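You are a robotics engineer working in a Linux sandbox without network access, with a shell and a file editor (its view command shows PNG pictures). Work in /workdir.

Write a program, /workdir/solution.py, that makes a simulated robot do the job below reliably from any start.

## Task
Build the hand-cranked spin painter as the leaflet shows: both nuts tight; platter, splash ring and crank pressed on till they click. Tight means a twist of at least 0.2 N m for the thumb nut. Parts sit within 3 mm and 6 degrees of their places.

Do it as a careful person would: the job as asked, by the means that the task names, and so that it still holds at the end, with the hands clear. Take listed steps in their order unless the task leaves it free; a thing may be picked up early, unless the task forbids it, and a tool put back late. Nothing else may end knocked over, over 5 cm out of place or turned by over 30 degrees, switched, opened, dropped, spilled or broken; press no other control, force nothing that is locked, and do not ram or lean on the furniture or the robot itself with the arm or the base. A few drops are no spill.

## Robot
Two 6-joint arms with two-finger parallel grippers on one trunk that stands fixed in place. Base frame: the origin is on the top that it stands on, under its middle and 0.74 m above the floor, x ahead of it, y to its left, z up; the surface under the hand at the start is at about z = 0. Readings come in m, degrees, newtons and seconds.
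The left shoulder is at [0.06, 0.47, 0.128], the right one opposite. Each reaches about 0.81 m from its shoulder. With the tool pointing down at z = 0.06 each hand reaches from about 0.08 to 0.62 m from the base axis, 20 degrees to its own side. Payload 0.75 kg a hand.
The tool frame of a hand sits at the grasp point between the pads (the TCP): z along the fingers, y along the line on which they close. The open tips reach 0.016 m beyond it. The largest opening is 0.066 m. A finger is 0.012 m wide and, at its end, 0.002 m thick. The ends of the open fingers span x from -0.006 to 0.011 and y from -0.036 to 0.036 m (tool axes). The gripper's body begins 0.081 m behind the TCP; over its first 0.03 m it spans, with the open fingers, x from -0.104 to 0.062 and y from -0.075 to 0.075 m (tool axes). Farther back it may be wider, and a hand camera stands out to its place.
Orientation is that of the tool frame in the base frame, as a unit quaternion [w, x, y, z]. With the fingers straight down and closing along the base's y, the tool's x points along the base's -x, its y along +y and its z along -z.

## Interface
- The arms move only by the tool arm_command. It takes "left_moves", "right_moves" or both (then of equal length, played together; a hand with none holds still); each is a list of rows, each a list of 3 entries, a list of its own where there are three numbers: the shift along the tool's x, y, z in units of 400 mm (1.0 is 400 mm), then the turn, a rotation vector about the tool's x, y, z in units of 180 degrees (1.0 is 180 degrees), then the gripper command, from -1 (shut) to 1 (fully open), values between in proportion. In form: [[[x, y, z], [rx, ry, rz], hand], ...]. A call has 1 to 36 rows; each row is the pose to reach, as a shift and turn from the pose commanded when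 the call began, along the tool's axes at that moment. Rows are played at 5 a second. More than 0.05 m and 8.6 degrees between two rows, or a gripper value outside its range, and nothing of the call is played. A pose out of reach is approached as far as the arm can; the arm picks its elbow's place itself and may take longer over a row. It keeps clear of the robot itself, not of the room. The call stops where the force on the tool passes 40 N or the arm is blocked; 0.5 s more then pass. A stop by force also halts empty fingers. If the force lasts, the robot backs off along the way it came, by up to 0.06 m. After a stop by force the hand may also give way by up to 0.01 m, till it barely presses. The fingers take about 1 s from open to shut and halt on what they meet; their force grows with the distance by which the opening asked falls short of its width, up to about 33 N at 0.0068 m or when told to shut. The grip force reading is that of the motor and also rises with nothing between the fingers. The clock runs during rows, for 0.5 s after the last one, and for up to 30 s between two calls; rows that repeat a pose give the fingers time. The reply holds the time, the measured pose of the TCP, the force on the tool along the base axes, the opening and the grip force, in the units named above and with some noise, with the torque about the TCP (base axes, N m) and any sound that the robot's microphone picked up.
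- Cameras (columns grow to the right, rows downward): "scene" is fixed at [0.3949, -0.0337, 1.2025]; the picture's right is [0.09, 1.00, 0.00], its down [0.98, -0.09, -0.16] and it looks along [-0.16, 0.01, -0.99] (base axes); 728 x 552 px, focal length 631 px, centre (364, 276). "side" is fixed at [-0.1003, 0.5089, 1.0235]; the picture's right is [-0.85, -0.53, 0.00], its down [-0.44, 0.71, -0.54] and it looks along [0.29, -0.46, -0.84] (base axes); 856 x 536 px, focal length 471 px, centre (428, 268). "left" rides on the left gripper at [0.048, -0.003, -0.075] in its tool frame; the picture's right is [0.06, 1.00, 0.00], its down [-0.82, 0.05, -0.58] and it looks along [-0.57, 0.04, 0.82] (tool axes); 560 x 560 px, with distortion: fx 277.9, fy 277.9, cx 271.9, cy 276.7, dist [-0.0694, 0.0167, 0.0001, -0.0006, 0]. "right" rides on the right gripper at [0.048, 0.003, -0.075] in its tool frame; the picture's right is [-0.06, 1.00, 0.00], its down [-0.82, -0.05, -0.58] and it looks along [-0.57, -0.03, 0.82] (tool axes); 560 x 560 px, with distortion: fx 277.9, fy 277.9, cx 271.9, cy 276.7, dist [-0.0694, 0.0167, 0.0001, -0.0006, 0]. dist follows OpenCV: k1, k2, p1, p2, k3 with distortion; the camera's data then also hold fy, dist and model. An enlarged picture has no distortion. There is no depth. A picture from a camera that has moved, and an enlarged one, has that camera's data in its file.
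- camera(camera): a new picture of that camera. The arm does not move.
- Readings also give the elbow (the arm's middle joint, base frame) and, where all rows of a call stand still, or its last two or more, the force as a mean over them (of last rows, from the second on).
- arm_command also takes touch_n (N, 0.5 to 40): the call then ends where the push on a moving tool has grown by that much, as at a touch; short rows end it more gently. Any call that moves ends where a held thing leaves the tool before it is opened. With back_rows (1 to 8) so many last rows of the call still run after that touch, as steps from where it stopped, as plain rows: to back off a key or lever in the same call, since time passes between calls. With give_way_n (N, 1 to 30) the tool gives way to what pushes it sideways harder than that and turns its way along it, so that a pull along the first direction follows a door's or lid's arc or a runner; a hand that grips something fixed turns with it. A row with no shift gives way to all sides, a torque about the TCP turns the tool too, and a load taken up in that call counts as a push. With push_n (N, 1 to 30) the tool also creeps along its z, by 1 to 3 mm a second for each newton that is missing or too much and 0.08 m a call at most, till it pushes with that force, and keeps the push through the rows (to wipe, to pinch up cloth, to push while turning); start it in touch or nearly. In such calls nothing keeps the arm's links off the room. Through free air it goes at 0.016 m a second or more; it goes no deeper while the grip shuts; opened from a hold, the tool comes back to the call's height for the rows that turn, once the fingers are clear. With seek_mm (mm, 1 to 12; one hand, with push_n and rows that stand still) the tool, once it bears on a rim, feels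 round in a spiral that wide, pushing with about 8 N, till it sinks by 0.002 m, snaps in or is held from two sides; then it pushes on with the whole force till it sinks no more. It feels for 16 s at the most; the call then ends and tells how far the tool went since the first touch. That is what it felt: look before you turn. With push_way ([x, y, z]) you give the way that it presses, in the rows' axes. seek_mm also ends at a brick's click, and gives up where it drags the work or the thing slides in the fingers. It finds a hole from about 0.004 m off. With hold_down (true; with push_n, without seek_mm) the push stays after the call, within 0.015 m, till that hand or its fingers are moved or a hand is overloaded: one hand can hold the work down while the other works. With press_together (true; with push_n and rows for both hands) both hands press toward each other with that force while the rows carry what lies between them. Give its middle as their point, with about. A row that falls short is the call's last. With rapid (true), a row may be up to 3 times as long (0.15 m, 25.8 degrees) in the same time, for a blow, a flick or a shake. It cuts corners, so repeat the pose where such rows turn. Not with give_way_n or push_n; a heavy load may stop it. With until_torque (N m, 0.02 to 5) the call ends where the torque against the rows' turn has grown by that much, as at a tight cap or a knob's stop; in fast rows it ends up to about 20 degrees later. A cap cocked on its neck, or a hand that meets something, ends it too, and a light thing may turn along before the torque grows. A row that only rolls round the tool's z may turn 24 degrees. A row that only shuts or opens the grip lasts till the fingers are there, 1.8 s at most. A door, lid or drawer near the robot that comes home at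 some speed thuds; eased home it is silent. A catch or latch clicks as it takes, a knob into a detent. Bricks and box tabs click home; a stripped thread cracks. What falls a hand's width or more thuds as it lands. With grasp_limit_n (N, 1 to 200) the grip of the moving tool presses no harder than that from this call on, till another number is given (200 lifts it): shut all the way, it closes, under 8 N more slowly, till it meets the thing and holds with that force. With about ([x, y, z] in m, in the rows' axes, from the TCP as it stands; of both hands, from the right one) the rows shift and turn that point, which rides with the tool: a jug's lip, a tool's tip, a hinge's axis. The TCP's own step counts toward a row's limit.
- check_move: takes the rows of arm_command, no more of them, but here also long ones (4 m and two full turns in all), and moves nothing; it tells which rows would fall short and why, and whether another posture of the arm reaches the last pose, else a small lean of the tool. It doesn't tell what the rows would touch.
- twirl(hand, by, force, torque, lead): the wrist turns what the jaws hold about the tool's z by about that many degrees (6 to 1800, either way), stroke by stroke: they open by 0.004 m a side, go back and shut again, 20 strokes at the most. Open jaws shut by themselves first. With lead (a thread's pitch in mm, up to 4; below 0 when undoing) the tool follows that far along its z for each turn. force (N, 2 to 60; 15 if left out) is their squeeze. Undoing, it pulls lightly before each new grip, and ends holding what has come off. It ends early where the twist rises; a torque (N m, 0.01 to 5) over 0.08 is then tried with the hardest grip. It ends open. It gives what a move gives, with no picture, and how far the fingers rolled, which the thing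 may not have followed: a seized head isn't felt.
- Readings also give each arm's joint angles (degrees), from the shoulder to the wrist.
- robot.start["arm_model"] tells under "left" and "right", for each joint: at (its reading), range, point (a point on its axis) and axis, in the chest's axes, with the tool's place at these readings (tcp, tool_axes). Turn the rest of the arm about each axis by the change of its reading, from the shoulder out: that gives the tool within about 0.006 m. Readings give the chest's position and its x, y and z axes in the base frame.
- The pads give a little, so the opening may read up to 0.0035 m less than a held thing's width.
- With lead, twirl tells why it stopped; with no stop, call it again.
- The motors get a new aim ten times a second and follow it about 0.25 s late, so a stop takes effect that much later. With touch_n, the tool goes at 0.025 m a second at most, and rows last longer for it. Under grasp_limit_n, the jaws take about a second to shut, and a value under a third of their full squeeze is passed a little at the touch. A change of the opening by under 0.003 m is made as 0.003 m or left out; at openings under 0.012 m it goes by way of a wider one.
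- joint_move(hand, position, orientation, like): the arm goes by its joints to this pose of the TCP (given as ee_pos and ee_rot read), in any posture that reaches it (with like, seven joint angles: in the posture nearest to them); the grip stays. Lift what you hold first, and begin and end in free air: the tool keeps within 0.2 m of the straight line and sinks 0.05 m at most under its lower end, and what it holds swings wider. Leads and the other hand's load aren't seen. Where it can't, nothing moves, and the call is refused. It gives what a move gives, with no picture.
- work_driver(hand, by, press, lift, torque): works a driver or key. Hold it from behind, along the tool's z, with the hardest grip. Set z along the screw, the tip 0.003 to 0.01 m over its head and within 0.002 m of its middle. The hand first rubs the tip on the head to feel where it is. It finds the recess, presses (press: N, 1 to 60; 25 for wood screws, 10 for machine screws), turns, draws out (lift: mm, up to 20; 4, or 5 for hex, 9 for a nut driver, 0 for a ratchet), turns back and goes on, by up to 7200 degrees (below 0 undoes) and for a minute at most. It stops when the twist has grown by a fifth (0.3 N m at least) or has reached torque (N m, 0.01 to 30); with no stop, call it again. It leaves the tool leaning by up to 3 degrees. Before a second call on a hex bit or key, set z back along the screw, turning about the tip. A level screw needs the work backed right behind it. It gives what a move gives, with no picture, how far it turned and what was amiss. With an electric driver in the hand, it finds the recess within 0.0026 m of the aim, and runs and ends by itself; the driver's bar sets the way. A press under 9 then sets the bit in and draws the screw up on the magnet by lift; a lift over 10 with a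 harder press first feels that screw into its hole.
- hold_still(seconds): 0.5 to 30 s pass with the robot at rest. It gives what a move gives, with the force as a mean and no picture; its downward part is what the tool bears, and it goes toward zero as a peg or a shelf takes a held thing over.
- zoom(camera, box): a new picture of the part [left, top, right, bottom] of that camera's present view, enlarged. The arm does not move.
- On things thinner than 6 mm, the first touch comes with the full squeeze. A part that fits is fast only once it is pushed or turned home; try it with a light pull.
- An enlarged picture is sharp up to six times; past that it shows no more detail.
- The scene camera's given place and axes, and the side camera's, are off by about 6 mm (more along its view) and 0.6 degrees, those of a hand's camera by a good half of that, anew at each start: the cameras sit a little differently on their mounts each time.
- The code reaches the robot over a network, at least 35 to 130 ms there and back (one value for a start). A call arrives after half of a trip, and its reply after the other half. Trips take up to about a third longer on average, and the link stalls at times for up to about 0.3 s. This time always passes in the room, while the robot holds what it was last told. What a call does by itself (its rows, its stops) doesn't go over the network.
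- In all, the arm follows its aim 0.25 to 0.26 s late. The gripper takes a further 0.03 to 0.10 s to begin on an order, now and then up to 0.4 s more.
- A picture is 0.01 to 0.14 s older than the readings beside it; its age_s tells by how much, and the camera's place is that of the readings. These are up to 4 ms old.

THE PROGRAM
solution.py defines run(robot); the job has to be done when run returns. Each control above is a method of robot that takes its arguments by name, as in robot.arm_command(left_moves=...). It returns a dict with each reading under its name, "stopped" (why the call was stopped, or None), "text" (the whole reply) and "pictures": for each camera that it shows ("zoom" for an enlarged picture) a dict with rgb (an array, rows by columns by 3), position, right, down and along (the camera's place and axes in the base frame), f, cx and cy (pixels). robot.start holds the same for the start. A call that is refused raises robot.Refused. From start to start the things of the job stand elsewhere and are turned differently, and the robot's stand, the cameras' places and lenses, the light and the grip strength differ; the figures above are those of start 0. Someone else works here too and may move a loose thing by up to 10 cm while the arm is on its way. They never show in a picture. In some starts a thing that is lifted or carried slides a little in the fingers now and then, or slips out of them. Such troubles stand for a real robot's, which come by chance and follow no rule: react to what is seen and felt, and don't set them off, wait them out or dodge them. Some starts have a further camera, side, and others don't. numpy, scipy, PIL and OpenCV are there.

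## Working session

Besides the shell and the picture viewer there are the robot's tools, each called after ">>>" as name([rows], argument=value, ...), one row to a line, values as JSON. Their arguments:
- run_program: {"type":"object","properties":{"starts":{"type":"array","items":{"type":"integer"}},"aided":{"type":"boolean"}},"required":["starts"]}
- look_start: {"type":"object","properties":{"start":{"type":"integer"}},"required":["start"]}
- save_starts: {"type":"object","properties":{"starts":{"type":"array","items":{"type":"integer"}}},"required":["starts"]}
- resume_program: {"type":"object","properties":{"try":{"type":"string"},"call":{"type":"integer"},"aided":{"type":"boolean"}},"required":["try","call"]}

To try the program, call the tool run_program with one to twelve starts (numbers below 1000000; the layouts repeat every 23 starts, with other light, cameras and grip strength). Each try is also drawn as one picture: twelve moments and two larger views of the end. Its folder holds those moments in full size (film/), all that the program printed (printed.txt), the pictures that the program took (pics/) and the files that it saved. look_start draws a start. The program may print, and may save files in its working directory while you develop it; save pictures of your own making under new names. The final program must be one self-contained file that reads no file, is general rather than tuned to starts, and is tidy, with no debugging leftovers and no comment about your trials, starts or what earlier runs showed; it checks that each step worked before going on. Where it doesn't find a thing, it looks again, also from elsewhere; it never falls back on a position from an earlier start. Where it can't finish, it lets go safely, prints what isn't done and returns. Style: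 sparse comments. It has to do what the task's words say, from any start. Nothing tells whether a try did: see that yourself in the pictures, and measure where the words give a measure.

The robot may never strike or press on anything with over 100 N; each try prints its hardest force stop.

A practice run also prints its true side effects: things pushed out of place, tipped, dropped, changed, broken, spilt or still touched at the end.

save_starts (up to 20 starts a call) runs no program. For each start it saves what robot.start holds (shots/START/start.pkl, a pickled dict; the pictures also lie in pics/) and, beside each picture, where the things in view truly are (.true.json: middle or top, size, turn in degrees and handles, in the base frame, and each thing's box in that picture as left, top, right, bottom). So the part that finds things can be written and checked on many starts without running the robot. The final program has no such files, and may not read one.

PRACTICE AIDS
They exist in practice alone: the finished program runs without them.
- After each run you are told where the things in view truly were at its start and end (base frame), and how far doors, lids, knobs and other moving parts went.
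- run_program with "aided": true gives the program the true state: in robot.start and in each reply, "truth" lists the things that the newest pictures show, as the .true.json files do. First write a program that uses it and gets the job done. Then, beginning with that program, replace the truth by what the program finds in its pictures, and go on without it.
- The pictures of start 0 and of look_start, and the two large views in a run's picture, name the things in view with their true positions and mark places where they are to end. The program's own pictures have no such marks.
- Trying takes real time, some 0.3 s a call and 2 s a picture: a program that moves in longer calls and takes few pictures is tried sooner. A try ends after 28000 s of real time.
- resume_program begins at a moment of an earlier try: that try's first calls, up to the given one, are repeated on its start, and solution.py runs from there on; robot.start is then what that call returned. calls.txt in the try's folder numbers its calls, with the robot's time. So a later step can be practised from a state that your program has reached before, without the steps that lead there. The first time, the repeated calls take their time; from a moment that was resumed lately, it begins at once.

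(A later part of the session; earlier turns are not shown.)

```bash
cd /workdir; cat src/a_core.py src/a_solids.py src/b_arm.py src/c_calib.py
```

```text
"""Builds the spin painter in the order of its leaflet.

The arms and cameras are first calibrated on the table's texture. Each part is
then found by fitting its shape to pictures, measured again in the hand, fitted,
and checked before the next one is fetched. Units: metres and radians.
"""
import collections
import contextlib
import copy
import functools
import itertools

import cv2
import numpy as np
from numpy.linalg import inv
from scipy.spatial import ConvexHull
from scipy.spatial.transform import Rotation

MM = 1e-3
DEG = np.pi / 180
UP = np.array([0.0, 0.0, 1.0])


class Failed(Exception):
    """A step did not work."""


# ---------------------------------------------------------------- geometry

def shift(x=0.0, y=0.0, z=0.0):
    T = np.eye(4)
    T[:3, 3] = x, y, z
    return T


def turn(axis, angle):
    """Rotation about axis 0, 1 or 2; a stack of them for an array of angles."""
    T = np.zeros(np.shape(angle) + (4, 4))
    i, j = (axis + 1) % 3, (axis + 2) % 3
    T[..., 3, 3] = T[..., axis, axis] = 1
    T[..., i, i] = T[..., j, j] = np.cos(angle)
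    T[..., j, i] = np.sin(angle)
    T[..., i, j] = -np.sin(angle)
    return T


def frame(R, p):
    T = np.eye(4)
    T[:3, :3], T[:3, 3] = R, p
    return T


def twist(v):
    return frame(cv2.Rodrigues(np.array(v[3:6], float))[0], v[:3])


def rotvec(T):
    return Rotation.from_matrix(T[:3, :3]).as_rotvec()


def difference(goal, T):
    """Shift and turn from a pose to a goal, in the base's axes."""
    return np.r_[goal[:3, 3] - T[:3, 3], rotvec(goal @ inv(T))]


def apply(T, points):
    return np.asarray(points) @ T[:3, :3].T + T[:3, 3]


def flat(x, y, z=0.0, yaw=0.0):
    return shift(x, y, z) @ turn(2, yaw)


def yaw_of(T):
    return np.arctan2(T[1, 0], T[0, 0])


def wrap(angle, period=2 * np.pi):
    return (angle + period / 2) % period - period / 2


def norm(v):
    return np.linalg.norm(v, axis=-1)


def unit(v):
    return v / np.maximum(norm(v), 1e-12)[..., None]


def tool_pose(p, yaw, pitch=0.0):
    """Fingers down, camera looking towards yaw, fingers leaning that way by pitch."""
    return flat(*p, yaw) @ turn(1, np.pi - pitch)


class Picture:
    """A picture with its lens and the camera's pose."""

    def __init__(self, data, source):
        self.source, self.rgb = source, data["rgb"]
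        self.f, self.centre = data["f"], np.array([data["cx"], data["cy"]]) - 0.5
        self.dist = np.array(data.get("dist", np.zeros(5)), float)
        self.size = np.array(self.rgb.shape[1::-1])
        axes = np.array([data["right"], data["down"], data["along"]]).T
        self.given = frame(Rotation.from_matrix(axes).as_matrix(), data["position"])
        self.T, self.joints, self.table, self.masks = self.given, None, None, []

    def tones(self):
        return cv2.GaussianBlur(np.log(self.rgb.astype(np.float32) + 20), (0, 0), 0.7)

    @property
    def blinds(self):
        """The robot's own pieces that stand in the view."""
        return placed(self.masks, self.T)

    @property
    def eye(self):
        return self.T[:3, 3]

    def project(self, points):
        Y = (points - self.eye) @ self.T[:3, :3]
        x, y = np.moveaxis(Y[..., :2] / np.maximum(Y[..., 2:], 1e-3), -1, 0)
        k1, k2, p1, p2 = self.dist[:4]
        r = np.minimum(x * x + y * y, 3)
        g = 1 + k1 * r + k2 * r * r
        return self.centre + self.f * np.stack([x * g + 2 * p1 * x * y + p2 * (r + 2 * x * x),
                                                y * g + 2 * p2 * x * y + p1 * (r + 2 * y * y)], -1)

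    def rays(self, uv):
        """Directions, in the camera's frame, of these pixels."""
        n = (np.reshape(uv, (-1, 1, 2)) - self.centre) / self.f
        n = cv2.undistortPointsIter(n, np.eye(3), self.dist, None, None, (3, 20, 1e-9))
        return np.c_[n[:, 0], np.ones(len(n))]

    def ground(self, uv, z=0.0):
        return on_plane(self.T, self.rays(uv), z)

    def inside(self, uv, margin=3):
        return np.all((uv > margin) & (uv < self.size - 1 - margin), -1)


def on_plane(T, rays, z=0.0):
    d = rays @ T[:3, :3].T
    return T[:3, 3] + d * ((z - T[2, 3]) / np.minimum(d[:, 2], -1e-3))[:, None]


def sample(image, uv):
    grid = np.reshape(uv, (len(uv), -1, 2)).astype(np.float32)
    out = cv2.remap(image, grid, None, cv2.INTER_LINEAR, borderMode=cv2.BORDER_REPLICATE)
    return out.reshape(np.shape(uv)[:-1] + image.shape[2:])



# ---------------------------------------------------------------- solids

def circle(radius, n=None):
    a = np.linspace(0, 2 * np.pi, (n or int(np.clip(3 * radius, 20, 96))) + 1)
    return radius * np.c_[np.cos(a), np.sin(a)]


def loop(outline, z):
    points = np.c_[outline, np.full(len(outline), z)]
    return np.stack([points[:-1], points[1:]], 1)


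def line(a, b, n):
    points = np.linspace(a, b, n + 1)
    return np.stack([points[:-1], points[1:]], 1)


def teeth(count, tip):
    """Flanks of a gear's teeth, the first tooth along x."""
    widths = (1.2, 1.4, 1.2, 0.5) if count < 20 else (2.0, 1.75, 1.3, 0.6)
    flank = np.c_[tip - np.array([4.6, 3.2, 1.7, 0.1]), widths]
    tooth = np.concatenate([loop(flank, 0), loop(flank * (1, -1), 0), loop([[tip, -0.4], [tip, 0.4]], 0)])
    return np.concatenate([apply(turn(2, 2 * np.pi * k / count), tooth) for k in range(count)])


class Solid:
    """A piece of a shape: its edges, what it hides and how far points are from it."""

    SKIN = 0.2 * MM
    at = np.eye(4)

    def moved(self, T):
        other = copy.copy(self)
        other.at = T @ self.at
        return other

    def edges(self, eye):
        return apply(self.at, self.own_edges(apply(inv(self.at), eye)))

    def own_edges(self, eye):
        return self.lines

    def hides(self, points, eye):
        back = inv(self.at)
        start = apply(back, points)
        return self.crosses(start, apply(back, eye) - start)

    def distance(self, points):
        return self.gap(apply(inv(self.at), points))


class Round(Solid):
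    """A cylinder about z, in mm; it may be bored, bevelled at the top, or toothed."""

    def __init__(self, radius, low, high, bore=0.0, bevel=0.0, x=0.0, count=0):
        self.at, self.toothed = shift(x * MM), count > 0
        self.radius, self.low, self.high, self.bore, self.bevel = np.array([radius, low, high, bore, bevel]) * MM
        if count:
            lines = [teeth(count, radius) + (0, 0, high)]
        else:
            lines = [loop(circle(radius), z) for z in (low, high - bevel)]
        if bevel:
            lines.append(loop(circle(radius - bevel), high))
        if bore:
            lines += [loop(circle(bore), z) for z in (low, high)]
        self.lines = np.concatenate(lines) * MM
        self.core = np.concatenate([loop(circle(bore + (radius - bore) * k, 12), low + (high - low) * h)[:, 0]
                                    for k, h in ((0.4, 0.9), (0.65, 0.5))]) * MM
        self.hull = np.concatenate([loop(circle(radius), z)[::2, 0] for z in
                                    np.linspace(low, high, 2 + int((high - low) / 12))]) * MM

    def own_edges(self, eye):
        away = norm(eye[:2])
        if self.toothed or away < 1.5 * self.radius:
            return self.lines
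        n = 1 + int((self.high - self.low) / (1.5 * MM))
        sides = [self.radius * np.array([np.cos(a), np.sin(a)])
                 for a in np.arctan2(eye[1], eye[0]) + np.array([-1, 1]) * np.arccos(self.radius / away)]
        return np.concatenate([self.lines] + [line([*p, self.low], [*p, self.high - self.bevel], n) for p in sides])

    def crosses(self, start, way):
        ends = np.array([[self.low + self.SKIN], [self.high - self.bevel - self.SKIN]])
        t = np.sort(np.clip((ends - start[:, 2]) / (way[:, 2] + 1e-12), 0, 1), 0)
        p, d = start[:, :2], way[:, :2]
        nearest = np.clip(-(p * d).sum(1) / ((d * d).sum(1) + 1e-12), t[0], t[1])
        r = norm(p + d * np.stack([nearest, t[0], t[1]])[..., None])
        outer = self.radius - (5.5 * MM if self.toothed else self.SKIN)
        return (t[1] > t[0]) & (r[0] < outer) & (r[1:].max(0) > self.bore + self.SKIN)

    def gap(self, points):
        r, z = norm(points[..., :2]), points[..., 2]
        across = np.maximum(r - self.radius, self.bore - r) if self.bore else r - self.radius
        along = np.maximum(self.low - z, z - self.high)
        return np.hypot(across.clip(0), along.clip(0)) + np.maximum(across, along).clip(max=0)


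class Convex(Solid):
    """The hull of some corners, in mm."""

    def __init__(self, corners):
        self.hull = np.array(corners) * MM
        self.planes = np.unique(ConvexHull(self.hull).equations.round(7), axis=0)

    def crosses(self, start, way):
        slope = way @ self.planes[:, :3].T + 1e-12
        t = -(start @ self.planes[:, :3].T + self.planes[:, 3] + self.SKIN) / slope
        return np.where(slope < 0, t, 0).max(1).clip(0) < np.where(slope > 0, t, 1).min(1).clip(max=1)

    def gap(self, points):
        beyond = points @ self.planes[:, :3].T + self.planes[:, 3]
        return beyond.max(-1)


class Block(Convex):
    """A box between two corners, in mm, with round holes (x, radius) along its middle."""

    def __init__(self, low, high, holes=()):
        corners = np.array(list(itertools.product(*zip(low, high))), float)
        super().__init__(corners)
        self.lines = np.concatenate(
            [line(a, b, int(np.clip(norm(a - b) / 2.5, 3, 40))) for a, b in itertools.combinations(corners, 2)
             if np.count_nonzero(a - b) == 1] +
            [loop(circle(r) + (x, 0), high[2]) for x, r in holes]) * MM
        shares = np.array(list(itertools.product(np.linspace(0.1, 0.9, 8), (0.2, 0.5, 0.8), [0.8])))
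        self.core = (corners[0] + (corners[-1] - corners[0]) * shares) * MM
        self.hull = self.lines[::2, 0]


def box(low, high):
    return Convex(list(itertools.product(*zip(low, high))))


def placed(solids, T):
    return [solid.moved(T) for solid in solids]


def hull(solids):
    return np.concatenate([apply(solid.at, solid.hull) for solid in solids])


def in_sight(picture, points, solids):
    seen = picture.inside(picture.project(points)) & ((points - picture.eye) @ picture.T[:3, 2] > 0.02)
    for solid in solids:
        if seen.any():
            seen[seen] = ~solid.hides(points[seen], picture.eye)
    return seen

# ---------------------------------------------------------------- arms

PINCH = shift(3.5 * MM, 0, 16.5 * MM)
FINGER = [Convex([(-2, -0.5, 18), (10, -0.5, 19), (-2, 2.5, 17), (10, 2.5, 18),
                  (-23, 7, -55), (28, 7, -55), (-23, 33, -55), (28, 33, -55)]),
          box((-23, 6, -90), (34, 45, -50))]
HAND = [box((-36, -76, -150), (36, 76, -80)), box((-115, -30, -170), (64, 30, -80)),
        box((30, -22, -90), (64, 22, -70)), Round(45, -240, -140)]
UPPER_ARM, FOREARM = box((-15, -50, 0), (60, 50, 300)), Round(38, -40, 300)


def fingers(width):
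    """Both fingers, in the tool's frame."""
    one = placed(FINGER, shift(y=width / 2))
    return one + placed(one, np.diag([1.0, -1.0, 1.0, 1.0]))


def reachable(q):
    return np.isfinite(q).all()


class Arm:
    """One arm. Joint vectors are as the motors read them; poses are the true ones."""

    UPPER, FORE, HAND = np.array([0.0595, 0.0, 0.3]), 0.3, 0.1997
    OPEN = 0.066
    LOW = np.array([-170, -95, 8, -170, 15, -168]) * DEG
    HIGH = np.array([170, 66, 170, 170, 120, 168]) * DEG
    STIFFNESS = np.array([55, 265, 240, 65, 70, 10])
    PROBES = np.r_[np.zeros((1, 6)), 1e-5 * np.eye(6)]
    CUBE = np.array(list(itertools.product(np.linspace(-1, 1, 9), repeat=3)))

    def __init__(self, robot, side):
        self.robot, self.side = robot, side
        model = robot.start["arm_model"][side]
        self.shoulder = np.round(np.add(model["point"][1], robot.start["chest position"]), 3)
        s = np.sign(model["axis"][0][2])
        self.signs = np.array([s, 1, 1, s, 1, s])
        self.error = np.zeros(20)
        self.read(robot.start)
        self.aim, self.grip, self.adrift = self.q.copy(), 1.0, True
        self.slack = np.zeros(6)
        self.lens = Picture(robot.start["pictures"][side], side)
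        self.mount = inv(self.chain(self.q)[-1]) @ self.lens.given

    def chain(self, q):
        """Frames of shoulder, elbow, wrist and tool."""
        q = np.asarray(q)
        shoulder = shift(*self.shoulder) @ turn(2, q[..., 0]) @ turn(1, q[..., 1])
        elbow = shoulder @ shift(*self.UPPER) @ turn(1, q[..., 2])
        wrist = elbow @ shift(z=self.FORE) @ turn(2, q[..., 3]) @ turn(1, q[..., 4])
        return shoulder, elbow, wrist, wrist @ turn(2, q[..., 5]) @ shift(z=self.HAND)

    def solve(self, T):
        """Joints of the ideal arm for poses; not a number where there are none."""
        w = T[..., :3, 3] - self.HAND * T[..., :3, 2] - self.shoulder
        a, d = norm(self.UPPER), norm(w)
        d = np.where((d > 0.05) & (d < a + self.FORE), d, np.nan)
        bend = np.arctan2(self.UPPER[0], self.UPPER[2])
        q1 = np.arctan2(w[..., 1], w[..., 0])
        q2 = np.arccos(w[..., 2] / d) - np.arccos((a * a + d * d - self.FORE ** 2) / (2 * a * d)) - bend
        q3 = np.arccos((d * d - a * a - self.FORE ** 2) / (2 * a * self.FORE)) + bend
        R = turn(1, -q2 - q3) @ turn(2, -q1) @ T
        return np.stack([q1, q2, q3, np.arctan2(R[..., 1, 2], R[..., 0, 2]),
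                         np.arccos(R[..., 2, 2].clip(-1, 1)), np.arctan2(R[..., 2, 1], -R[..., 2, 0])], -1)

    @staticmethod
    def levers(q):
        """How gravity bears on shoulder, elbow and wrist."""
        hand = np.sin(q[..., 1] + q[..., 2] + q[..., 4])
        fore = np.sin(q[..., 1] + q[..., 2]) + hand / 3
        return np.stack([0 * hand, 1.5 * np.sin(q[..., 1] + 0.2) + fore, fore, 0 * hand, hand, 0 * hand], -1)

    def bias(self, q, error=None):
        """What the joints truly stand at beyond their readings: offsets and sag."""
        e = self.error if error is None else error
        return e[:6] + self.levers(q) * (0, e[12], e[13], 0, e[14], 0)

    def friction(self, q):
        """How far an aim must lead its joint before that moves."""
        return np.array([0.2, 0.12 + 0.2 * self.levers(q)[1], 0.4, 0.15, 0.15, 0.2]) * DEG

    def lead(self, q, way):
        return q + np.sign(way) * self.friction(q) - self.levers(q) * (0, 0.6, 0.5, 0, 0.5, 0) * DEG

    def stand(self, error=None):
        """How the arm's foot sits differently from its model."""
        e = self.error if error is None else error
        return shift(*self.shoulder) @ twist([*e[15:], 0]) @ shift(*-self.shoulder)

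    def tool(self, q=None, error=None):
        q = self.q if q is None else q
        return self.stand(error) @ self.chain(q + self.bias(q, error))[-1]

    def camera(self, q=None, error=None):
        e = self.error if error is None else error
        return self.tool(q, e) @ twist(e[6:12]) @ self.mount

    def joints(self, T):
        """Readings at which the tool truly has these poses; not a number where it cannot."""
        q = self.solve(inv(self.stand()) @ T)
        q = q - self.bias(q - self.error[:6])
        return np.where(np.all((q > self.LOW) & (q < self.HIGH), -1, keepdims=True), q, np.nan)

    def read(self, reply):
        self.reply = reply
        w, x, y, z = reply[self.side + "_ee_rot"]
        T = frame(Rotation.from_quat([x, y, z, w]).as_matrix(), reply[self.side + "_ee_pos"])
        q = np.delete(reply[self.side + "_joint angles"], 2) * self.signs * DEG
        F = self.chain(q + self.PROBES)[-1]
        J = (F[1:, :3, 3] - F[0, :3, 3]).T / 1e-5
        # The place is read more finely than the angles, so it corrects them.
        self.q = q + J.T @ np.linalg.solve(J @ J.T + 0.01 * np.eye(3), T[:3, 3] - F[0, :3, 3])
        self.width = reply[self.side + "_grip_width"]
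        self.force = np.array(reply.get(self.side + "_mean force", reply[self.side + "_force"]))
        return reply

    def play(self, path, grip=None, **options):
        """Sends the motors' aims through these joint vectors, one a row."""
        if not reachable(path):
            raise Failed("a pose is out of reach")
        self.grip = self.grip if grip is None else grip
        aim, q = self.aim, self.q
        for k in range(0, len(path), 36):
            rows = [[(D[:3, 3] / 0.4).tolist(), (rotvec(D) / np.pi).tolist(), float(self.grip)]
                    for D in inv(self.chain(self.aim)[-1]) @ self.chain(path[k:k + 36])[-1]]
            reply = self.read(self.robot.arm_command(**{self.side + "_moves": rows}, **options))
            self.aim = np.array(path[k:k + 36][-1])
            if reply["stopped"]:
                self.aim, self.adrift = self.q.copy(), True
                break
        band, moved = self.friction(self.q), self.q - q
        self.slack = np.where(abs(moved) > 0.15 * DEG, np.sign(moved) * band,
                              np.clip(self.slack + self.aim - aim - moved, -band, band))
        return reply

    def rows(self, waypoints, last, step=0.035, angle=7.5 * DEG):
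        """Joint vectors from `last` through the waypoints, a row apart."""
        path = []
        for q in waypoints:
            F = self.chain(np.linspace(last, q, 9))[-1]
            metres = 8 * norm(np.diff(F[:, :3, 3], axis=0)).max()
            turned = 8 * max(norm(rotvec(inv(a) @ b)) for a, b in zip(F, F[1:]))
            n = int(np.ceil(max(metres / step, turned / angle, 1e-6)))
            path += list(np.linspace(last, q, n + 1)[1:])
            last = q
        return path

    def travel(self, waypoints, grip=None):
        if not reachable(waypoints):
            raise Failed("a pose is out of reach")
        if self.adrift:
            self.aim, self.adrift = self.lead(self.q, 0), False
            T = self.chain(self.aim)[-1]
            self.read(self.robot.joint_move(hand=self.side, position=T[:3, 3].tolist(),
                                            orientation=np.roll(Rotation.from_matrix(T[:3, :3]).as_quat(), 1).tolist()))
        aims, way = [], np.zeros(6)
        for last, q in zip([self.q, *waypoints], waypoints):
            way = np.where(abs(q - last) > 0.05 * DEG, q - last, way)
            aims.append(self.lead(q, way))
        return self.play(self.rows(aims, self.aim), grip)

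    def rates(self, at):
        """How a frame on the tool moves with the joints, and the joints with a pure shift of the aim."""
        true, ideal = (np.array([difference(T, F[0]) for T in F[1:]]).T / 1e-5
                       for F in (self.tool(self.q + self.PROBES) @ at, self.chain(self.q + self.PROBES)[-1]))
        return true, np.linalg.inv(ideal)[:, :3]

    def shifted(self, shifts):
        """Aims that keep the present one's orientation, which the robot follows only in coarse steps."""
        return self.solve(np.array([shift(*d) for d in shifts]) @ self.chain(self.aim)[-1])

    def glide(self, goal, at):
        """Brings a frame that rides with the tool to a point, allowing for the slack of each joint."""
        J, per_shift = self.rates(at)
        best = wanted = goal - (self.tool() @ at)[:3, 3]
        band = self.friction(self.q)
        for span in (6 * MM, 1.5 * MM, 0.4 * MM):
            shifts = best + span * self.CUBE
            pull = self.slack + shifts @ per_shift.T
            misses = (pull - pull.clip(-band, band)) @ J[:3].T - wanted
            best = shifts[(norm(misses * (1, 1, 0.4)) ** 2 + 0.002 * norm(shifts - wanted) ** 2).argmin()]
        self.play(self.shifted(np.linspace(0, best, 2 + int(norm(best) / 0.012))[1:]))

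    def move_by(self, *ways, **options):
        """Shifts the aim, through these offsets from where it is, whatever the tool meets."""
        J, per_shift = self.rates(PINCH)
        corners = np.linalg.solve(J[:3] @ per_shift, np.array([(0, 0, 0), *ways]).T).T
        shifts = [d for a, b in zip(corners, corners[1:]) for d in np.linspace(a, b, 2 + int(norm(b - a) / 0.006))[1:]]
        return self.play(self.shifted(shifts), **options)

    def bear(self, q, at, force):
        """Aims at which the joints stand at q while a frame on the tool pushes with this force."""
        give = self.rates(at)[0][:3].T @ force / self.STIFFNESS
        return self.lead(q, np.where(abs(give) > 0.1 * DEG, give, 0)) + give

    def opening(self, width):
        return float(np.clip(2 * width / self.OPEN - 1, -1, 1))

    def fouls_body(self, q):
        D = inv(self.chain(self.aim)[-1]) @ self.chain(q)[-1]
        row = [(D[:3, 3] / 0.4).tolist(), (rotvec(D) / np.pi).tolist(), self.grip]
        return "short" in self.robot.check_move(**{self.side + "_moves": [row]})["text"]

    def solids(self):
        shoulder, elbow, _, tool = self.stand() @ np.array(self.chain(self.q + self.bias(self.q)))
        return [UPPER_ARM.moved(shoulder), FOREARM.moved(elbow), *placed(HAND + fingers(self.width), tool)]

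    def look(self, box=None):
        if box is None:
            data = self.robot.camera(camera=self.side)["pictures"][self.side]
        else:
            data = self.robot.zoom(camera=self.side, box=[int(b) for b in box])["pictures"]["zoom"]
        picture = Picture(data, self.side)
        picture.joints = self.solve(picture.given @ inv(self.mount))
        picture.masks = placed(fingers(self.width), inv(twist(self.error[6:12]) @ self.mount))
        picture.T = self.camera(picture.joints)
        return picture


# ---------------------------------------------------------------- calibration

def landmarks(picture):
    """Marks on the table top, found in a view straightened onto it."""
    cell = 0.7 * MM
    reach = 1.6 * picture.eye[2] if picture.joints is not None else 3.0
    border = picture.ground(np.array(list(itertools.product((0, 0.5, 1), repeat=2))) * picture.size)
    low = np.maximum(np.maximum(border.min(0), picture.eye - reach)[:2], (-0.15, -0.7))
    high = np.minimum(np.minimum(border.max(0), picture.eye + reach)[:2], (0.7, 0.7))
    if np.any(high - low < 0.03):
        return None
    grid = np.stack(np.meshgrid(*map(np.arange, low, high, (cell, cell)), [0.0], indexing="ij"), -1)[:, :, 0]
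    uv = picture.project(grid)
    image = cv2.GaussianBlur(sample(picture.rgb, uv), (0, 0), 1.0).astype(np.float32) + 8
    usable = picture.inside(uv) & (image.max(2) > 75) & (norm((grid - picture.eye)[..., :2]) < reach)
    if usable.sum() < 1000:
        return None
    hue = np.diff(np.log(image), axis=2)
    grey = np.clip(250 * norm((hue - np.median(hue[usable], 0)) * (1.5, 1)), 0, 255).astype(np.uint8)
    mask = cv2.erode(usable.astype(np.uint8), np.ones((11, 11)))
    keys, looks = cv2.SIFT_create(700, contrastThreshold=0.015, enable_precise_upscale=True).detectAndCompute(grey, mask)
    if len(keys) < 10:
        return None
    places = low + cell * np.array([k.pt[::-1] for k in keys])
    return places, looks, picture.rays(picture.project(np.c_[places, np.zeros(len(places))]))


def shared_marks(a, b):
    pairs = np.array([(m.queryIdx, m.trainIdx) for m, n in cv2.BFMatcher().knnMatch(a[1], b[1], k=2)
                      if m.distance < 0.8 * n.distance], int).reshape(-1, 2)
    pairs = pairs[norm(a[0][pairs[:, 0]] - b[0][pairs[:, 1]]) < 0.08]
    if len(pairs) < 10:
        return None
    H, good = cv2.findHomography(a[0][pairs[:, 0]] / MM, b[0][pairs[:, 1]] / MM, cv2.RANSAC, 0.8)
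    if H is None or good.sum() < 10:
        return None
    pairs = pairs[good.ravel() > 0]
    pairs = pairs[::1 + len(pairs) // 40]
    return a[2][pairs[:, 0]], b[2][pairs[:, 1]]


class Calibration:
    """Joint offsets and camera poses that make all views of the table agree."""

    ARM = np.r_[[3 * DEG] * 6, [3 * MM] * 3, [0.4 * DEG] * 3, [0.1 * DEG] * 3, 7 * MM, 7 * MM, 3 * MM, [0.5 * DEG] * 2]
    FIXED = np.r_[[6 * MM] * 3, [0.6 * DEG] * 3]

    def __init__(self, arms, fixed):
        self.arms = arms
        self.spread = np.concatenate([self.ARM] * len(arms) + [self.FIXED] * len(fixed))
        ends = np.cumsum([0] + [len(self.ARM)] * len(arms) + [len(self.FIXED)] * len(fixed))
        self.slots = dict(zip([*arms, *fixed], map(slice, ends, ends[1:])))
        self.values = np.zeros(len(self.spread))
        self.views, self.links = [], []

    def pose(self, picture, values=None):
        own = (self.values if values is None else values)[self.slots[picture.source]]
        if picture.source in self.arms:
            return self.arms[picture.source].camera(picture.joints, own)
        return picture.given @ twist(own)

    def add(self, picture):
        marks = landmarks(picture)
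        if marks is None:
            return
        for k, (other, theirs) in enumerate(self.views):
            if picture.source in self.arms or other.source != picture.source:
                shared = shared_marks(marks, theirs)
                if shared:
                    self.links.append((len(self.views), k, *shared))
        self.views.append((picture, marks))

    def gaps(self, values):
        poses = [self.pose(picture, values) for picture, _ in self.views]
        return np.concatenate([on_plane(poses[i], a) - on_plane(poses[j], b)
                               for i, j, a, b in self.links])[:, :2].ravel() / (0.5 * MM)

    def solve(self):
        """Returns, for each arm, how many of its views agree with another one."""
        if not self.links:
            return dict.fromkeys(self.arms, 0)
        x = self.values / self.spread
        for scale in (40, 20, 10, 5, 2.5, 1.5, 1, 1, 1):
            r = self.gaps(x * self.spread)
            J = np.array([self.gaps((x + d) * self.spread) - r for d in 1e-4 * np.eye(len(x))]) / 1e-4
            weighted = J / (1 + (r / scale) ** 2)
            x -= np.linalg.solve(weighted @ J.T + np.eye(len(x)), weighted @ r + x)
        self.values = x * self.spread
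        for side, arm in self.arms.items():
            arm.error = self.values[self.slots[side]]
        for picture, _ in self.views:
            picture.T = self.pose(picture)
        pieces = np.split(np.abs(self.gaps(self.values)), np.cumsum([2 * len(a) for _, _, a, _ in self.links]))
        agreed = {k for link, r in zip(self.links, pieces) if np.median(r) < 1.5 for k in link[:2]}
        return {side: sum(self.views[k][0].source == side for k in agreed) for side in self.arms}
```

```bash
cd /workdir; cat src/d_fit.py src/e_kinds.py src/f_find.py
```

```text
# ---------------------------------------------------------------- fitting shapes to pictures

def outline(solids, picture, others=()):
    """The pieces of edge that a picture shows, with their pixels and normals there."""
    pieces = np.concatenate([solid.edges(picture.eye) for solid in solids])
    pieces = pieces[in_sight(picture, pieces.mean(1), [*solids, *others, *picture.blinds])]
    ends = picture.project(pieces)
    return pieces.mean(1), unit(ends[:, 1] - ends[:, 0])[:, ::-1] * (1, -1)


def nudge(pivot, step):
    return pivot @ twist(step) @ inv(pivot)


def pixel_shifts(picture, points, pivot, spread):
    uv = picture.project(points)
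    return uv, np.array([picture.project(apply(nudge(pivot, row), points)) - uv
                         for row in np.diag(1e-3 * spread)]) * 1e3


def contrast(across, along):
    return np.maximum(across - along, 0) / (across + along + 0.07 ** 2)


def search(solids, T, picture, pivot, spread, others=()):
    """Tries a grid of small moves about the pivot. Returns the best pose, its score and the grid's steps."""
    points, normals = outline(placed(solids, T), picture, others)
    if len(points) < 10:
        return T, 0.0, spread
    every = 1 + len(points) // 160
    uv, shifts = pixel_shifts(picture, points[::every], pivot, spread)
    reach, cell = norm(shifts).mean(1), 1.0
    while np.prod(2 * np.floor(reach / cell) + 1) > 2500:
        cell *= 1.15
    counts = np.floor(reach / cell)
    grid = np.stack(np.meshgrid(*[np.arange(-n, n + 1) / max(n, 1) for n in counts]), -1).reshape(-1, 6)
    room = np.abs(shifts).sum(0) + 4 * cell
    low = np.maximum((uv - room).min(0), 0).astype(int)
    crop = picture.tones[low[1]:int((uv + room)[:, 1].max()), low[0]:int((uv + room)[:, 0].max())]
    crop = cv2.resize(crop, None, fx=1 / cell, fy=1 / cell, interpolation=cv2.INTER_AREA)
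    gx, gy = cv2.Sobel(crop, -1, 1, 0, scale=0.25), cv2.Sobel(crop, -1, 0, 1, scale=0.25)
    xx, xy, yy = (gx * gx).sum(2), (gx * gy).sum(2), (gy * gy).sum(2)
    angles = np.arange(8, dtype=np.float32)[:, None, None] * np.pi / 8
    across = (xx + yy + (xx - yy) * np.cos(2 * angles)) / 2 + xy * np.sin(2 * angles)
    maps = contrast(across, xx + yy - across) * np.minimum(0.6 + across ** 2 / (across ** 2 + 0.002), 1.4)
    bins = np.round(np.arctan2(*normals[::every].T[::-1]) * 8 / np.pi).astype(int) % 8
    at = ((uv - low + 0.5 + np.tensordot(grid, shifts, 1)) / cell).astype(int)
    scores = maps[bins, at[..., 1].clip(0, len(xx) - 1), at[..., 0].clip(0, xx.shape[1] - 1)].mean(1)
    scores *= 1 - 0.04 * (grid ** 2).sum(1)
    return nudge(pivot, grid[scores.argmax()] * spread) @ T, scores.max(), spread / np.maximum(counts, 1)


def nearest_edges(picture, uv, normals, window):
    """How far along each normal the likeliest edge lies, and how clear it is."""
    steps = np.arange(-window - 1, window + 1.01, 0.25)
    spots = uv[:, None] + steps[:, None] * normals[:, None]
    a, b, c = (sample(picture.tones, spots + k * normals[:, None, ::-1] * (1, -1)) for k in (-1, 0, 1))
    across = norm((a + b + c)[:, 8:] - (a + b + c)[:, :-8]) ** 2 / 9
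    peak = np.pad((across[:, 1:-1] >= across[:, 2:]) & (across[:, 1:-1] >= across[:, :-2]), ((0, 0), (1, 1)))
    clear = peak * contrast(across, norm(a - c)[:, 4:-4] ** 2) * np.exp(-(steps[4:-4] / window) ** 2)
    return steps[4:-4][clear.argmax(1)], clear.max(1)


def refine(solids, T, pictures, pivot, spread, others=(), windows=(4, 3, 2, 2)):
    """Draws the shape's edges onto the pictures'. Returns the pose and the share of edges that were met."""
    x, start = np.zeros(6), T
    for window in windows:
        rows = []
        for picture in pictures:
            points, normals = outline(placed(solids, T), picture, others)
            if len(points) >= 10:
                uv, shifts = pixel_shifts(picture, points, pivot, spread)
                rows.append(((shifts * normals).sum(2).T, *nearest_edges(picture, uv, normals, window)))
        if not rows:
            return start, 0.0
        J, gaps, clear = map(np.concatenate, zip(*rows))
        weighted = J.T * clear / (1 + (2.5 * gaps / window) ** 2) * min(1, 100 / len(gaps))
        x += np.linalg.solve(weighted @ J + 4 * np.eye(6), weighted @ gaps - 4 * x)
        T = nudge(pivot, x * spread) @ start
    return T, clear.mean()


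def match(solids, T, picture, spread, pivot=None, others=()):
    """Finds a shape within `spread` (three shifts, three turns about the pivot) of a pose."""
    spread = np.array(spread, float)
    at = shift(*T[:3, 3]) if pivot is None else pivot
    found, _, steps = search(solids, T, picture, at, spread, others)
    at = shift(*found[:3, 3]) if pivot is None else pivot
    found = search(solids, found, picture, at, np.minimum(2 * steps, spread), others)[0]
    return refine(solids, found, [picture], at, spread, others)


# ---------------------------------------------------------------- the kit

SMALL, MEDIUM, LARGE, POST = -58.8, -13.5, 66.8, 145.0


def lying(height, slope=0.0, side=1):
    return shift(z=height * MM) @ turn(1, slope * DEG) @ turn(0, side * np.pi / 2)


def inverted(height):
    return shift(z=height * MM) @ turn(0, np.pi)


class Kind:
    """A sort of part: z up from its underside, x along it. It looks alike every `period` degrees."""

    def __init__(self, name, paints, solids, period=0, rests=(), coloured=None):
        self.name, self.paints, self.solids, self.period = name, paints.split(), solids, period * DEG
        self.coloured = solids[:coloured]
        points = hull(self.coloured)
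        self.coloured_hull = points[ConvexHull(points).vertices]
        self.rests = list(rests) or [np.eye(4)]
        self.hull = hull(solids)
        self.height, self.radius = self.hull[:, 2].max(), norm(self.hull[:, :2]).max()


def gear(count, *steps):
    heights = [10] + [top for _, top in steps]
    return [Round(1.25 * count + 2.3, 0, 10, count=count)] + [
        Round(radius, low, top, bevel=1) for (radius, top), low in zip(steps, heights)]


BASE = Kind("base", "brown", [Block((-165, -62.3, 0), (165, 62.3, 16.5))]
            + [Round(3, 18, 47, bevel=1, x=x) for x in (SMALL, MEDIUM, LARGE)]
            + [Round(4, 18, 76, bevel=1, x=x) for x in (-POST, POST)], 360, coloured=1)
COLLAR = Kind("axle collar", "white", [Round(10, 0, 8, bore=3.35)])
SMALL_GEAR = Kind("small gear", "blue", gear(12, (9.95, 26), (5.9, 50), (4, 60)), 30)
MEDIUM_GEAR = Kind("medium gear", "red", gear(24, (10, 26)), 15)
LARGE_GEAR = Kind("large gear", "yellow", gear(40, (12, 26), (7, 40), (4, 52)), 9)
SPACER = Kind("long spacer", "black", [Round(11, 0, 35, bore=4.45)])
BRIDGE = Kind("bridge plate", "white", [Block((-163, -24, 0), (163, 24, 8), [(-POST, 4.7), (POST, 4.7), (LARGE, 7.7)]),
                                        Round(12, 8, 17, bore=6.6, x=SMALL)], 360, [shift(z=12 * MM), np.eye(4)], 1)
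WASHER = Kind("washer", "white", [Round(12, 0, 2, bore=4.35)], 0, [shift(z=13 * MM)])
NUT = Kind("thumb nut", "brass", [Round(13.25, 2.8, 13.2, bore=4.3)])
TUB = Kind("splash tub", "pink", [Round(62, 0, 56, bore=58.85), Round(58.85, 0, 4, bore=15), Round(15.7, 4, 11, bore=12.55)])
PLATTER = Kind("platter", "black sheen", [Round(39.8, 12, 16, bevel=1), Block((-17, -17, 16), (17, 17, 24)),
                                    Block((-15, -15, 24), (15, 15, 26))], 90)
CANVAS = Kind("small blank canvas", "cream", [Block((-24.9, -24.9, 0), (24.9, 24.9, 17.5))], 90)
RING = Kind("splash ring", "white", [Round(66.1, 0, 9, bore=46.2), Round(49.4, 9, 22, bore=46.2)])
CRANK = Kind("crank", "green", [Round(12, 0, 14, bore=4.15), Block((10, -6.8, 0), (46.3, 6.8, 6.3)),
                                Round(8, 6.3, 33, bevel=1.5, x=38)], 360,
             [lying(12, 6), lying(12, 6, -1), np.eye(4)], 2)
WASHER_REST = Kind("washer rest", "brown", [Block((-45, -16, 0), (45, 16, 5))]
                   + [Block((x - 5, -16, 5), (x + 5, 16, 13)) for x in (-26, 26)], 180)
BRIDGE_REST = Kind("bridge rest", "brown", [Block((-94, -8, 0), (94, 8, 4))]
                   + [Block((x - 6, -22, 0), (x + 6, 22, 12)) for x in (-100, 100)], 180)
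LEAFLET = placed([Block((0, -210, 0), (0.5, 210, 305))], turn(1, 30 * DEG))


class Grip:
    """Where the fingertips pinch a part (mm), and the part's width there."""

    def __init__(self, width, z, x=0.0, y=0.0, yaws=(0, 180), force=20):
        self.width, self.place, self.yaws, self.force = width * MM, np.array([x, y, z]) * MM, yaws, force
        self.opening = min(self.width + 12 * MM, Arm.OPEN)

    def tools(self):
        """Poses of the tool in the part's frame."""
        return [tool_pose(self.place + 5 * MM * abs(np.sin(pitch)) * UP, yaw * DEG, pitch) @ inv(PINCH)
                for yaw in self.yaws for pitch in np.arange(-60, 61, 10) * DEG]


GRIPS = {
    COLLAR: [Grip(20, 2.8, yaws=[0])],
    SMALL_GEAR: [Grip(19.9, 15, yaws=[0, 15])],
    MEDIUM_GEAR: [Grip(20, 14, yaws=[0], force=30)],
    LARGE_GEAR: [Grip(24, 14, yaws=[0], force=30)],
    SPACER: [Grip(22, 20, yaws=[0])],
    BRIDGE: [Grip(48, 1.5, force=200)],
    WASHER: [Grip(24, -2.5, yaws=[0], force=12)],
    NUT: [Grip(26, 4.5, x=-3, yaws=[0])],
    TUB: [Grip(31.4, 5.5, yaws=[0], force=200)],
    PLATTER: [Grip(34, 17.5, yaws=[0], force=200)],
    CANVAS: [Grip(49.8, 5, yaws=[0], force=12)],
    RING: [Grip(3.2, 11, y=47.8, force=200)],
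    CRANK: [Grip(24, 5, force=200), Grip(16, 22, x=38, yaws=[90, -90], force=200)],
}


class Seat:
    """A part's place on the base (mm): where it ends, at what height it meets its host, how far the hand may lean."""

    def __init__(self, kind, x, z, mouth, host=BASE, lean=62, yaw=0, period=None):
        self.kind, self.host, self.depth, self.lean = kind, host, (mouth - z) * MM, lean * DEG
        self.at, self.period = flat(x * MM, 0, z * MM, yaw * DEG), period * DEG if period else kind.period


SEATS = [*(Seat(COLLAR, x, 18, 47) for x in (SMALL, MEDIUM, LARGE)),
         Seat(SMALL_GEAR, SMALL, 26, 47), Seat(MEDIUM_GEAR, MEDIUM, 26, 47), Seat(LARGE_GEAR, LARGE, 26, 47),
         *(Seat(SPACER, x, 18, 76) for x in (-POST, POST)),
         Seat(BRIDGE, 0, 53, 77),
         *(Seat(WASHER, x, 61, 76) for x in (-POST, POST)),
         *(Seat(NUT, x, 63, 76, lean=5) for x in (-POST, POST)),
         Seat(TUB, SMALL, 61, 70, BRIDGE), Seat(PLATTER, SMALL, 76.5, 86, SMALL_GEAR, lean=15),
         Seat(CANVAS, SMALL, 92.5, 102.5, PLATTER), Seat(RING, SMALL, 111, 117, TUB, lean=15, yaw=90, period=180),
         Seat(CRANK, LARGE, 66, 78, LARGE_GEAR, lean=15)]
KIT = collections.Counter([BASE, *(seat.kind for seat in SEATS)])
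STACKS = [{WASHER, WASHER_REST}, {BRIDGE, BRIDGE_REST}]
MESHES = {MEDIUM_GEAR: SMALL_GEAR, LARGE_GEAR: MEDIUM_GEAR}
PRESSED = {PLATTER, RING, CRANK}


# ---------------------------------------------------------------- finding parts

# Brightness, red over green and green over blue, as logarithms against the table: middle and tolerance.
PAINTS = {
    "table": ((-0.1, 0.0, 0.0), (0.7, 0.1, 0.12)),
    "white": ((0.1, -0.15, -0.26), (0.7, 0.13, 0.15)),
    "cream": ((0.1, -0.13, -0.22), (0.7, 0.13, 0.13)),
    "black": ((-1.1, -0.11, -0.2), (0.85, 0.14, 0.17)),
    "sheen": ((-0.6, -0.14, -0.25), (1.1, 0.14, 0.18)),
    "brown": ((-0.65, 0.05, -0.13), (0.55, 0.13, 0.13)),
    "brass": ((-0.2, 0.03, 0.5), (0.9, 0.3, 0.36)),
    "yellow": ((-0.25, 0.0, 0.95), (0.8, 0.22, 0.5)),
    "red": ((-0.55, 0.72, -0.25), (0.8, 0.35, 0.25)),
    "blue": ((-0.75, -0.47, -0.57), (0.9, 0.28, 0.28)),
    "pink": ((-0.2, 0.33, -0.42), (0.8, 0.27, 0.22)),
    "green": ((-0.5, -0.48, 0.15), (0.8, 0.25, 0.28)),
}
WORK_AREA = np.array([[-0.14, -0.76], [0.74, 0.62]])


def table_tone(picture):
    spots = np.mgrid[0:0.5:0.01, -0.5:0.5:0.01, 0:1].reshape(3, -1).T
    tones = sample(picture.tones, picture.project(spots[in_sight(picture, spots, picture.blinds)]))
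    return np.median(tones[(tones[:, 0] - tones[:, 2] > 0.15) & (tones[:, 1] > np.log(80))], 0)


def painted(picture, paint, points=None):
    """Where a picture has a paint's colour: at these points, or as a mask."""
    tones = picture.tones if points is None else sample(picture.tones, picture.project(points))
    middle, tolerance = np.float32(PAINTS[paint])
    mix = np.float32([[1 / 3, 1, 0], [1 / 3, -1, 1], [1 / 3, 0, -1]])
    return ((((tones - picture.table) @ mix - middle) / tolerance) ** 2).sum(-1) < 1


def colour_share(kind, T, picture, others=()):
    points = np.concatenate([apply(T @ solid.at, solid.core) for solid in kind.coloured])
    seen = in_sight(picture, points, [*others, *picture.blinds])
    return max(painted(picture, paint, points[seen]).mean() for paint in kind.paints) if seen.sum() > 3 else 0.0


def blobs(picture, paint):
    mask = cv2.morphologyEx(painted(picture, paint).astype(np.uint8), cv2.MORPH_OPEN, np.ones((2, 2), np.uint8))
    contours, nesting = cv2.findContours(mask, cv2.RETR_CCOMP, cv2.CHAIN_APPROX_SIMPLE)
    return [cv2.convexHull(c).astype(np.float32) for k, c in enumerate(contours)
            if nesting[0, k, 3] < 0 and cv2.contourArea(c) > 30]


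def centroid(polygon):
    m = cv2.moments(polygon)
    return np.array([m["m10"], m["m01"]]) / max(m["m00"], 1e-9)


def guesses(kind, blob, picture):
    """Poses in which a part would look about like this patch of colour."""
    area, middle = cv2.contourArea(blob), centroid(blob)
    found = []
    for rest in kind.rests:
        points = apply(rest, kind.coloured_hull)
        height = points[:, 2].mean()
        spot = picture.ground(middle, height)[0] * (1, 1, 0)
        if np.any(spot[:2] < WORK_AREA[0]) or np.any(spot[:2] > WORK_AREA[1]):
            continue
        span = kind.period if upright(rest) else 2 * np.pi
        trials = []
        for yaw in np.arange(0, span, 7.5 * DEG) if span > np.pi / 4 else [0.0]:
            T = shift(*spot) @ turn(2, yaw) @ shift(*-points.mean(0)[:2])
            shape = cv2.convexHull(picture.project(apply(T, points)).astype(np.float32))
            own, off = cv2.contourArea(shape), middle - centroid(shape)
            if not 0.15 < area / (own + 1) < 4:
                break
            both = cv2.intersectConvexConvex(shape + np.float32(off), blob)[0]
            T[:2, 3] += (spot - picture.ground(middle - off, height)[0])[:2]
            trials.append((both / (own + area - both), T @ rest))
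        found += [trial for k, trial in enumerate(trials)
                  if trial[0] >= max(0.45, trials[k - 1][0], trials[(k + 1) % len(trials)][0])]
    found.sort(key=lambda trial: -trial[0])
    return [T for share, T in found[:6] if share > found[0][0] - 0.15]


def upright(T):
    return T[2, 2] > 0.97


def judge(kind, T, picture, reach, others=()):
    """Fits a resting part near a pose. Returns the pose and a score from 0 to 1."""
    swing = min(kind.period / 2 if upright(T) else 1, 10 * DEG + 6 * DEG * (kind.radius < 0.1))
    T, edges = match(kind.solids, T, picture, [reach, reach, 0, 0, 0, swing], others=others)
    return T, edges * min(1.0, colour_share(kind, T, picture, others) / 0.7)


def sightings(picture, kinds):
    patches = {paint: blobs(picture, paint) for paint in {paint for kind in kinds for paint in kind.paints}}
    for kind in kinds:
        for blob in itertools.chain(*map(patches.get, kind.paints)):
            for guess in guesses(kind, blob, picture):
                whole = in_sight(picture, apply(guess, kind.coloured_hull), picture.blinds).mean()
                sharp = 2 * kind.radius * picture.f / norm(guess[:3, 3] - picture.eye)
                if whole > 0.7 and sharp > 13:
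                    T, score = judge(kind, guess, picture, 4 * MM + 0.12 * kind.radius)
                    if score > 0.3:
                        yield kind, T, score * min(1.0, sharp / 30)


def alike(kind, a, b):
    turned = wrap(yaw_of(a) - yaw_of(b), kind.period) if kind.period > np.pi / 4 else 0
    return norm(a[:3, 3] - b[:3, 3]) < 7 * MM and a[:3, 2] @ b[:3, 2] > 0.9 and abs(turned) < 20 * DEG


def ranked(seen):
    """The sightings, best first, each scored together with those that agree with it."""
    scored = []
    for kind, T, score in seen:
        support = sorted((s for other, U, s in seen if other is kind and alike(kind, T, U)), reverse=True)
        scored.append((kind, T, score + 0.25 * sum(support[1:4])))
    return sorted(scored, key=lambda sighting: -sighting[2])


def find_leaflet(pictures):
    """The foot of the leaflet: the pose that has paper on its sheet and bare table round its foot."""
    sheet = apply(turn(1, 30 * DEG), np.mgrid[0:1, -0.2:0.201:0.05, 0.01:0.2:0.06].reshape(3, -1).T)
    bare = np.r_[np.mgrid[-0.012:0, -0.2:0.201:0.04, 0:1].reshape(3, -1).T,
                 np.mgrid[-0.02:0.03:0.01, -0.222:0.23:0.444, 0:1].reshape(3, -1).T]
    places = np.mgrid[0.38:0.66:0.008, -0.32:0.25:0.008, 0:1].reshape(3, -1).T
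    best = (-np.inf, None)
    masks = [[painted(picture, paint).astype(np.float32) for paint in ("table", "white")] for picture in pictures]
    for yaw in np.arange(-12, 13, 3) * DEG:
        score = np.zeros(len(places))
        for picture, (table, white) in zip(pictures, masks):
            for points, mask in ((sheet, white - 2 * table), (bare, table - 2 * white)):
                uv = picture.project(places[:, None] + apply(turn(2, yaw), points))
                score += (sample(mask, uv) * picture.inside(uv)).mean(1)
        if score.max() > best[0]:
            best = score.max(), flat(*places[score.argmax()], yaw)
    foot = best[1]
    for picture in pictures[:1]:
        foot = match(LEAFLET, foot, picture, [0.02, 0.05, 0, 0, 0, 4 * DEG])[0]
    return foot
```

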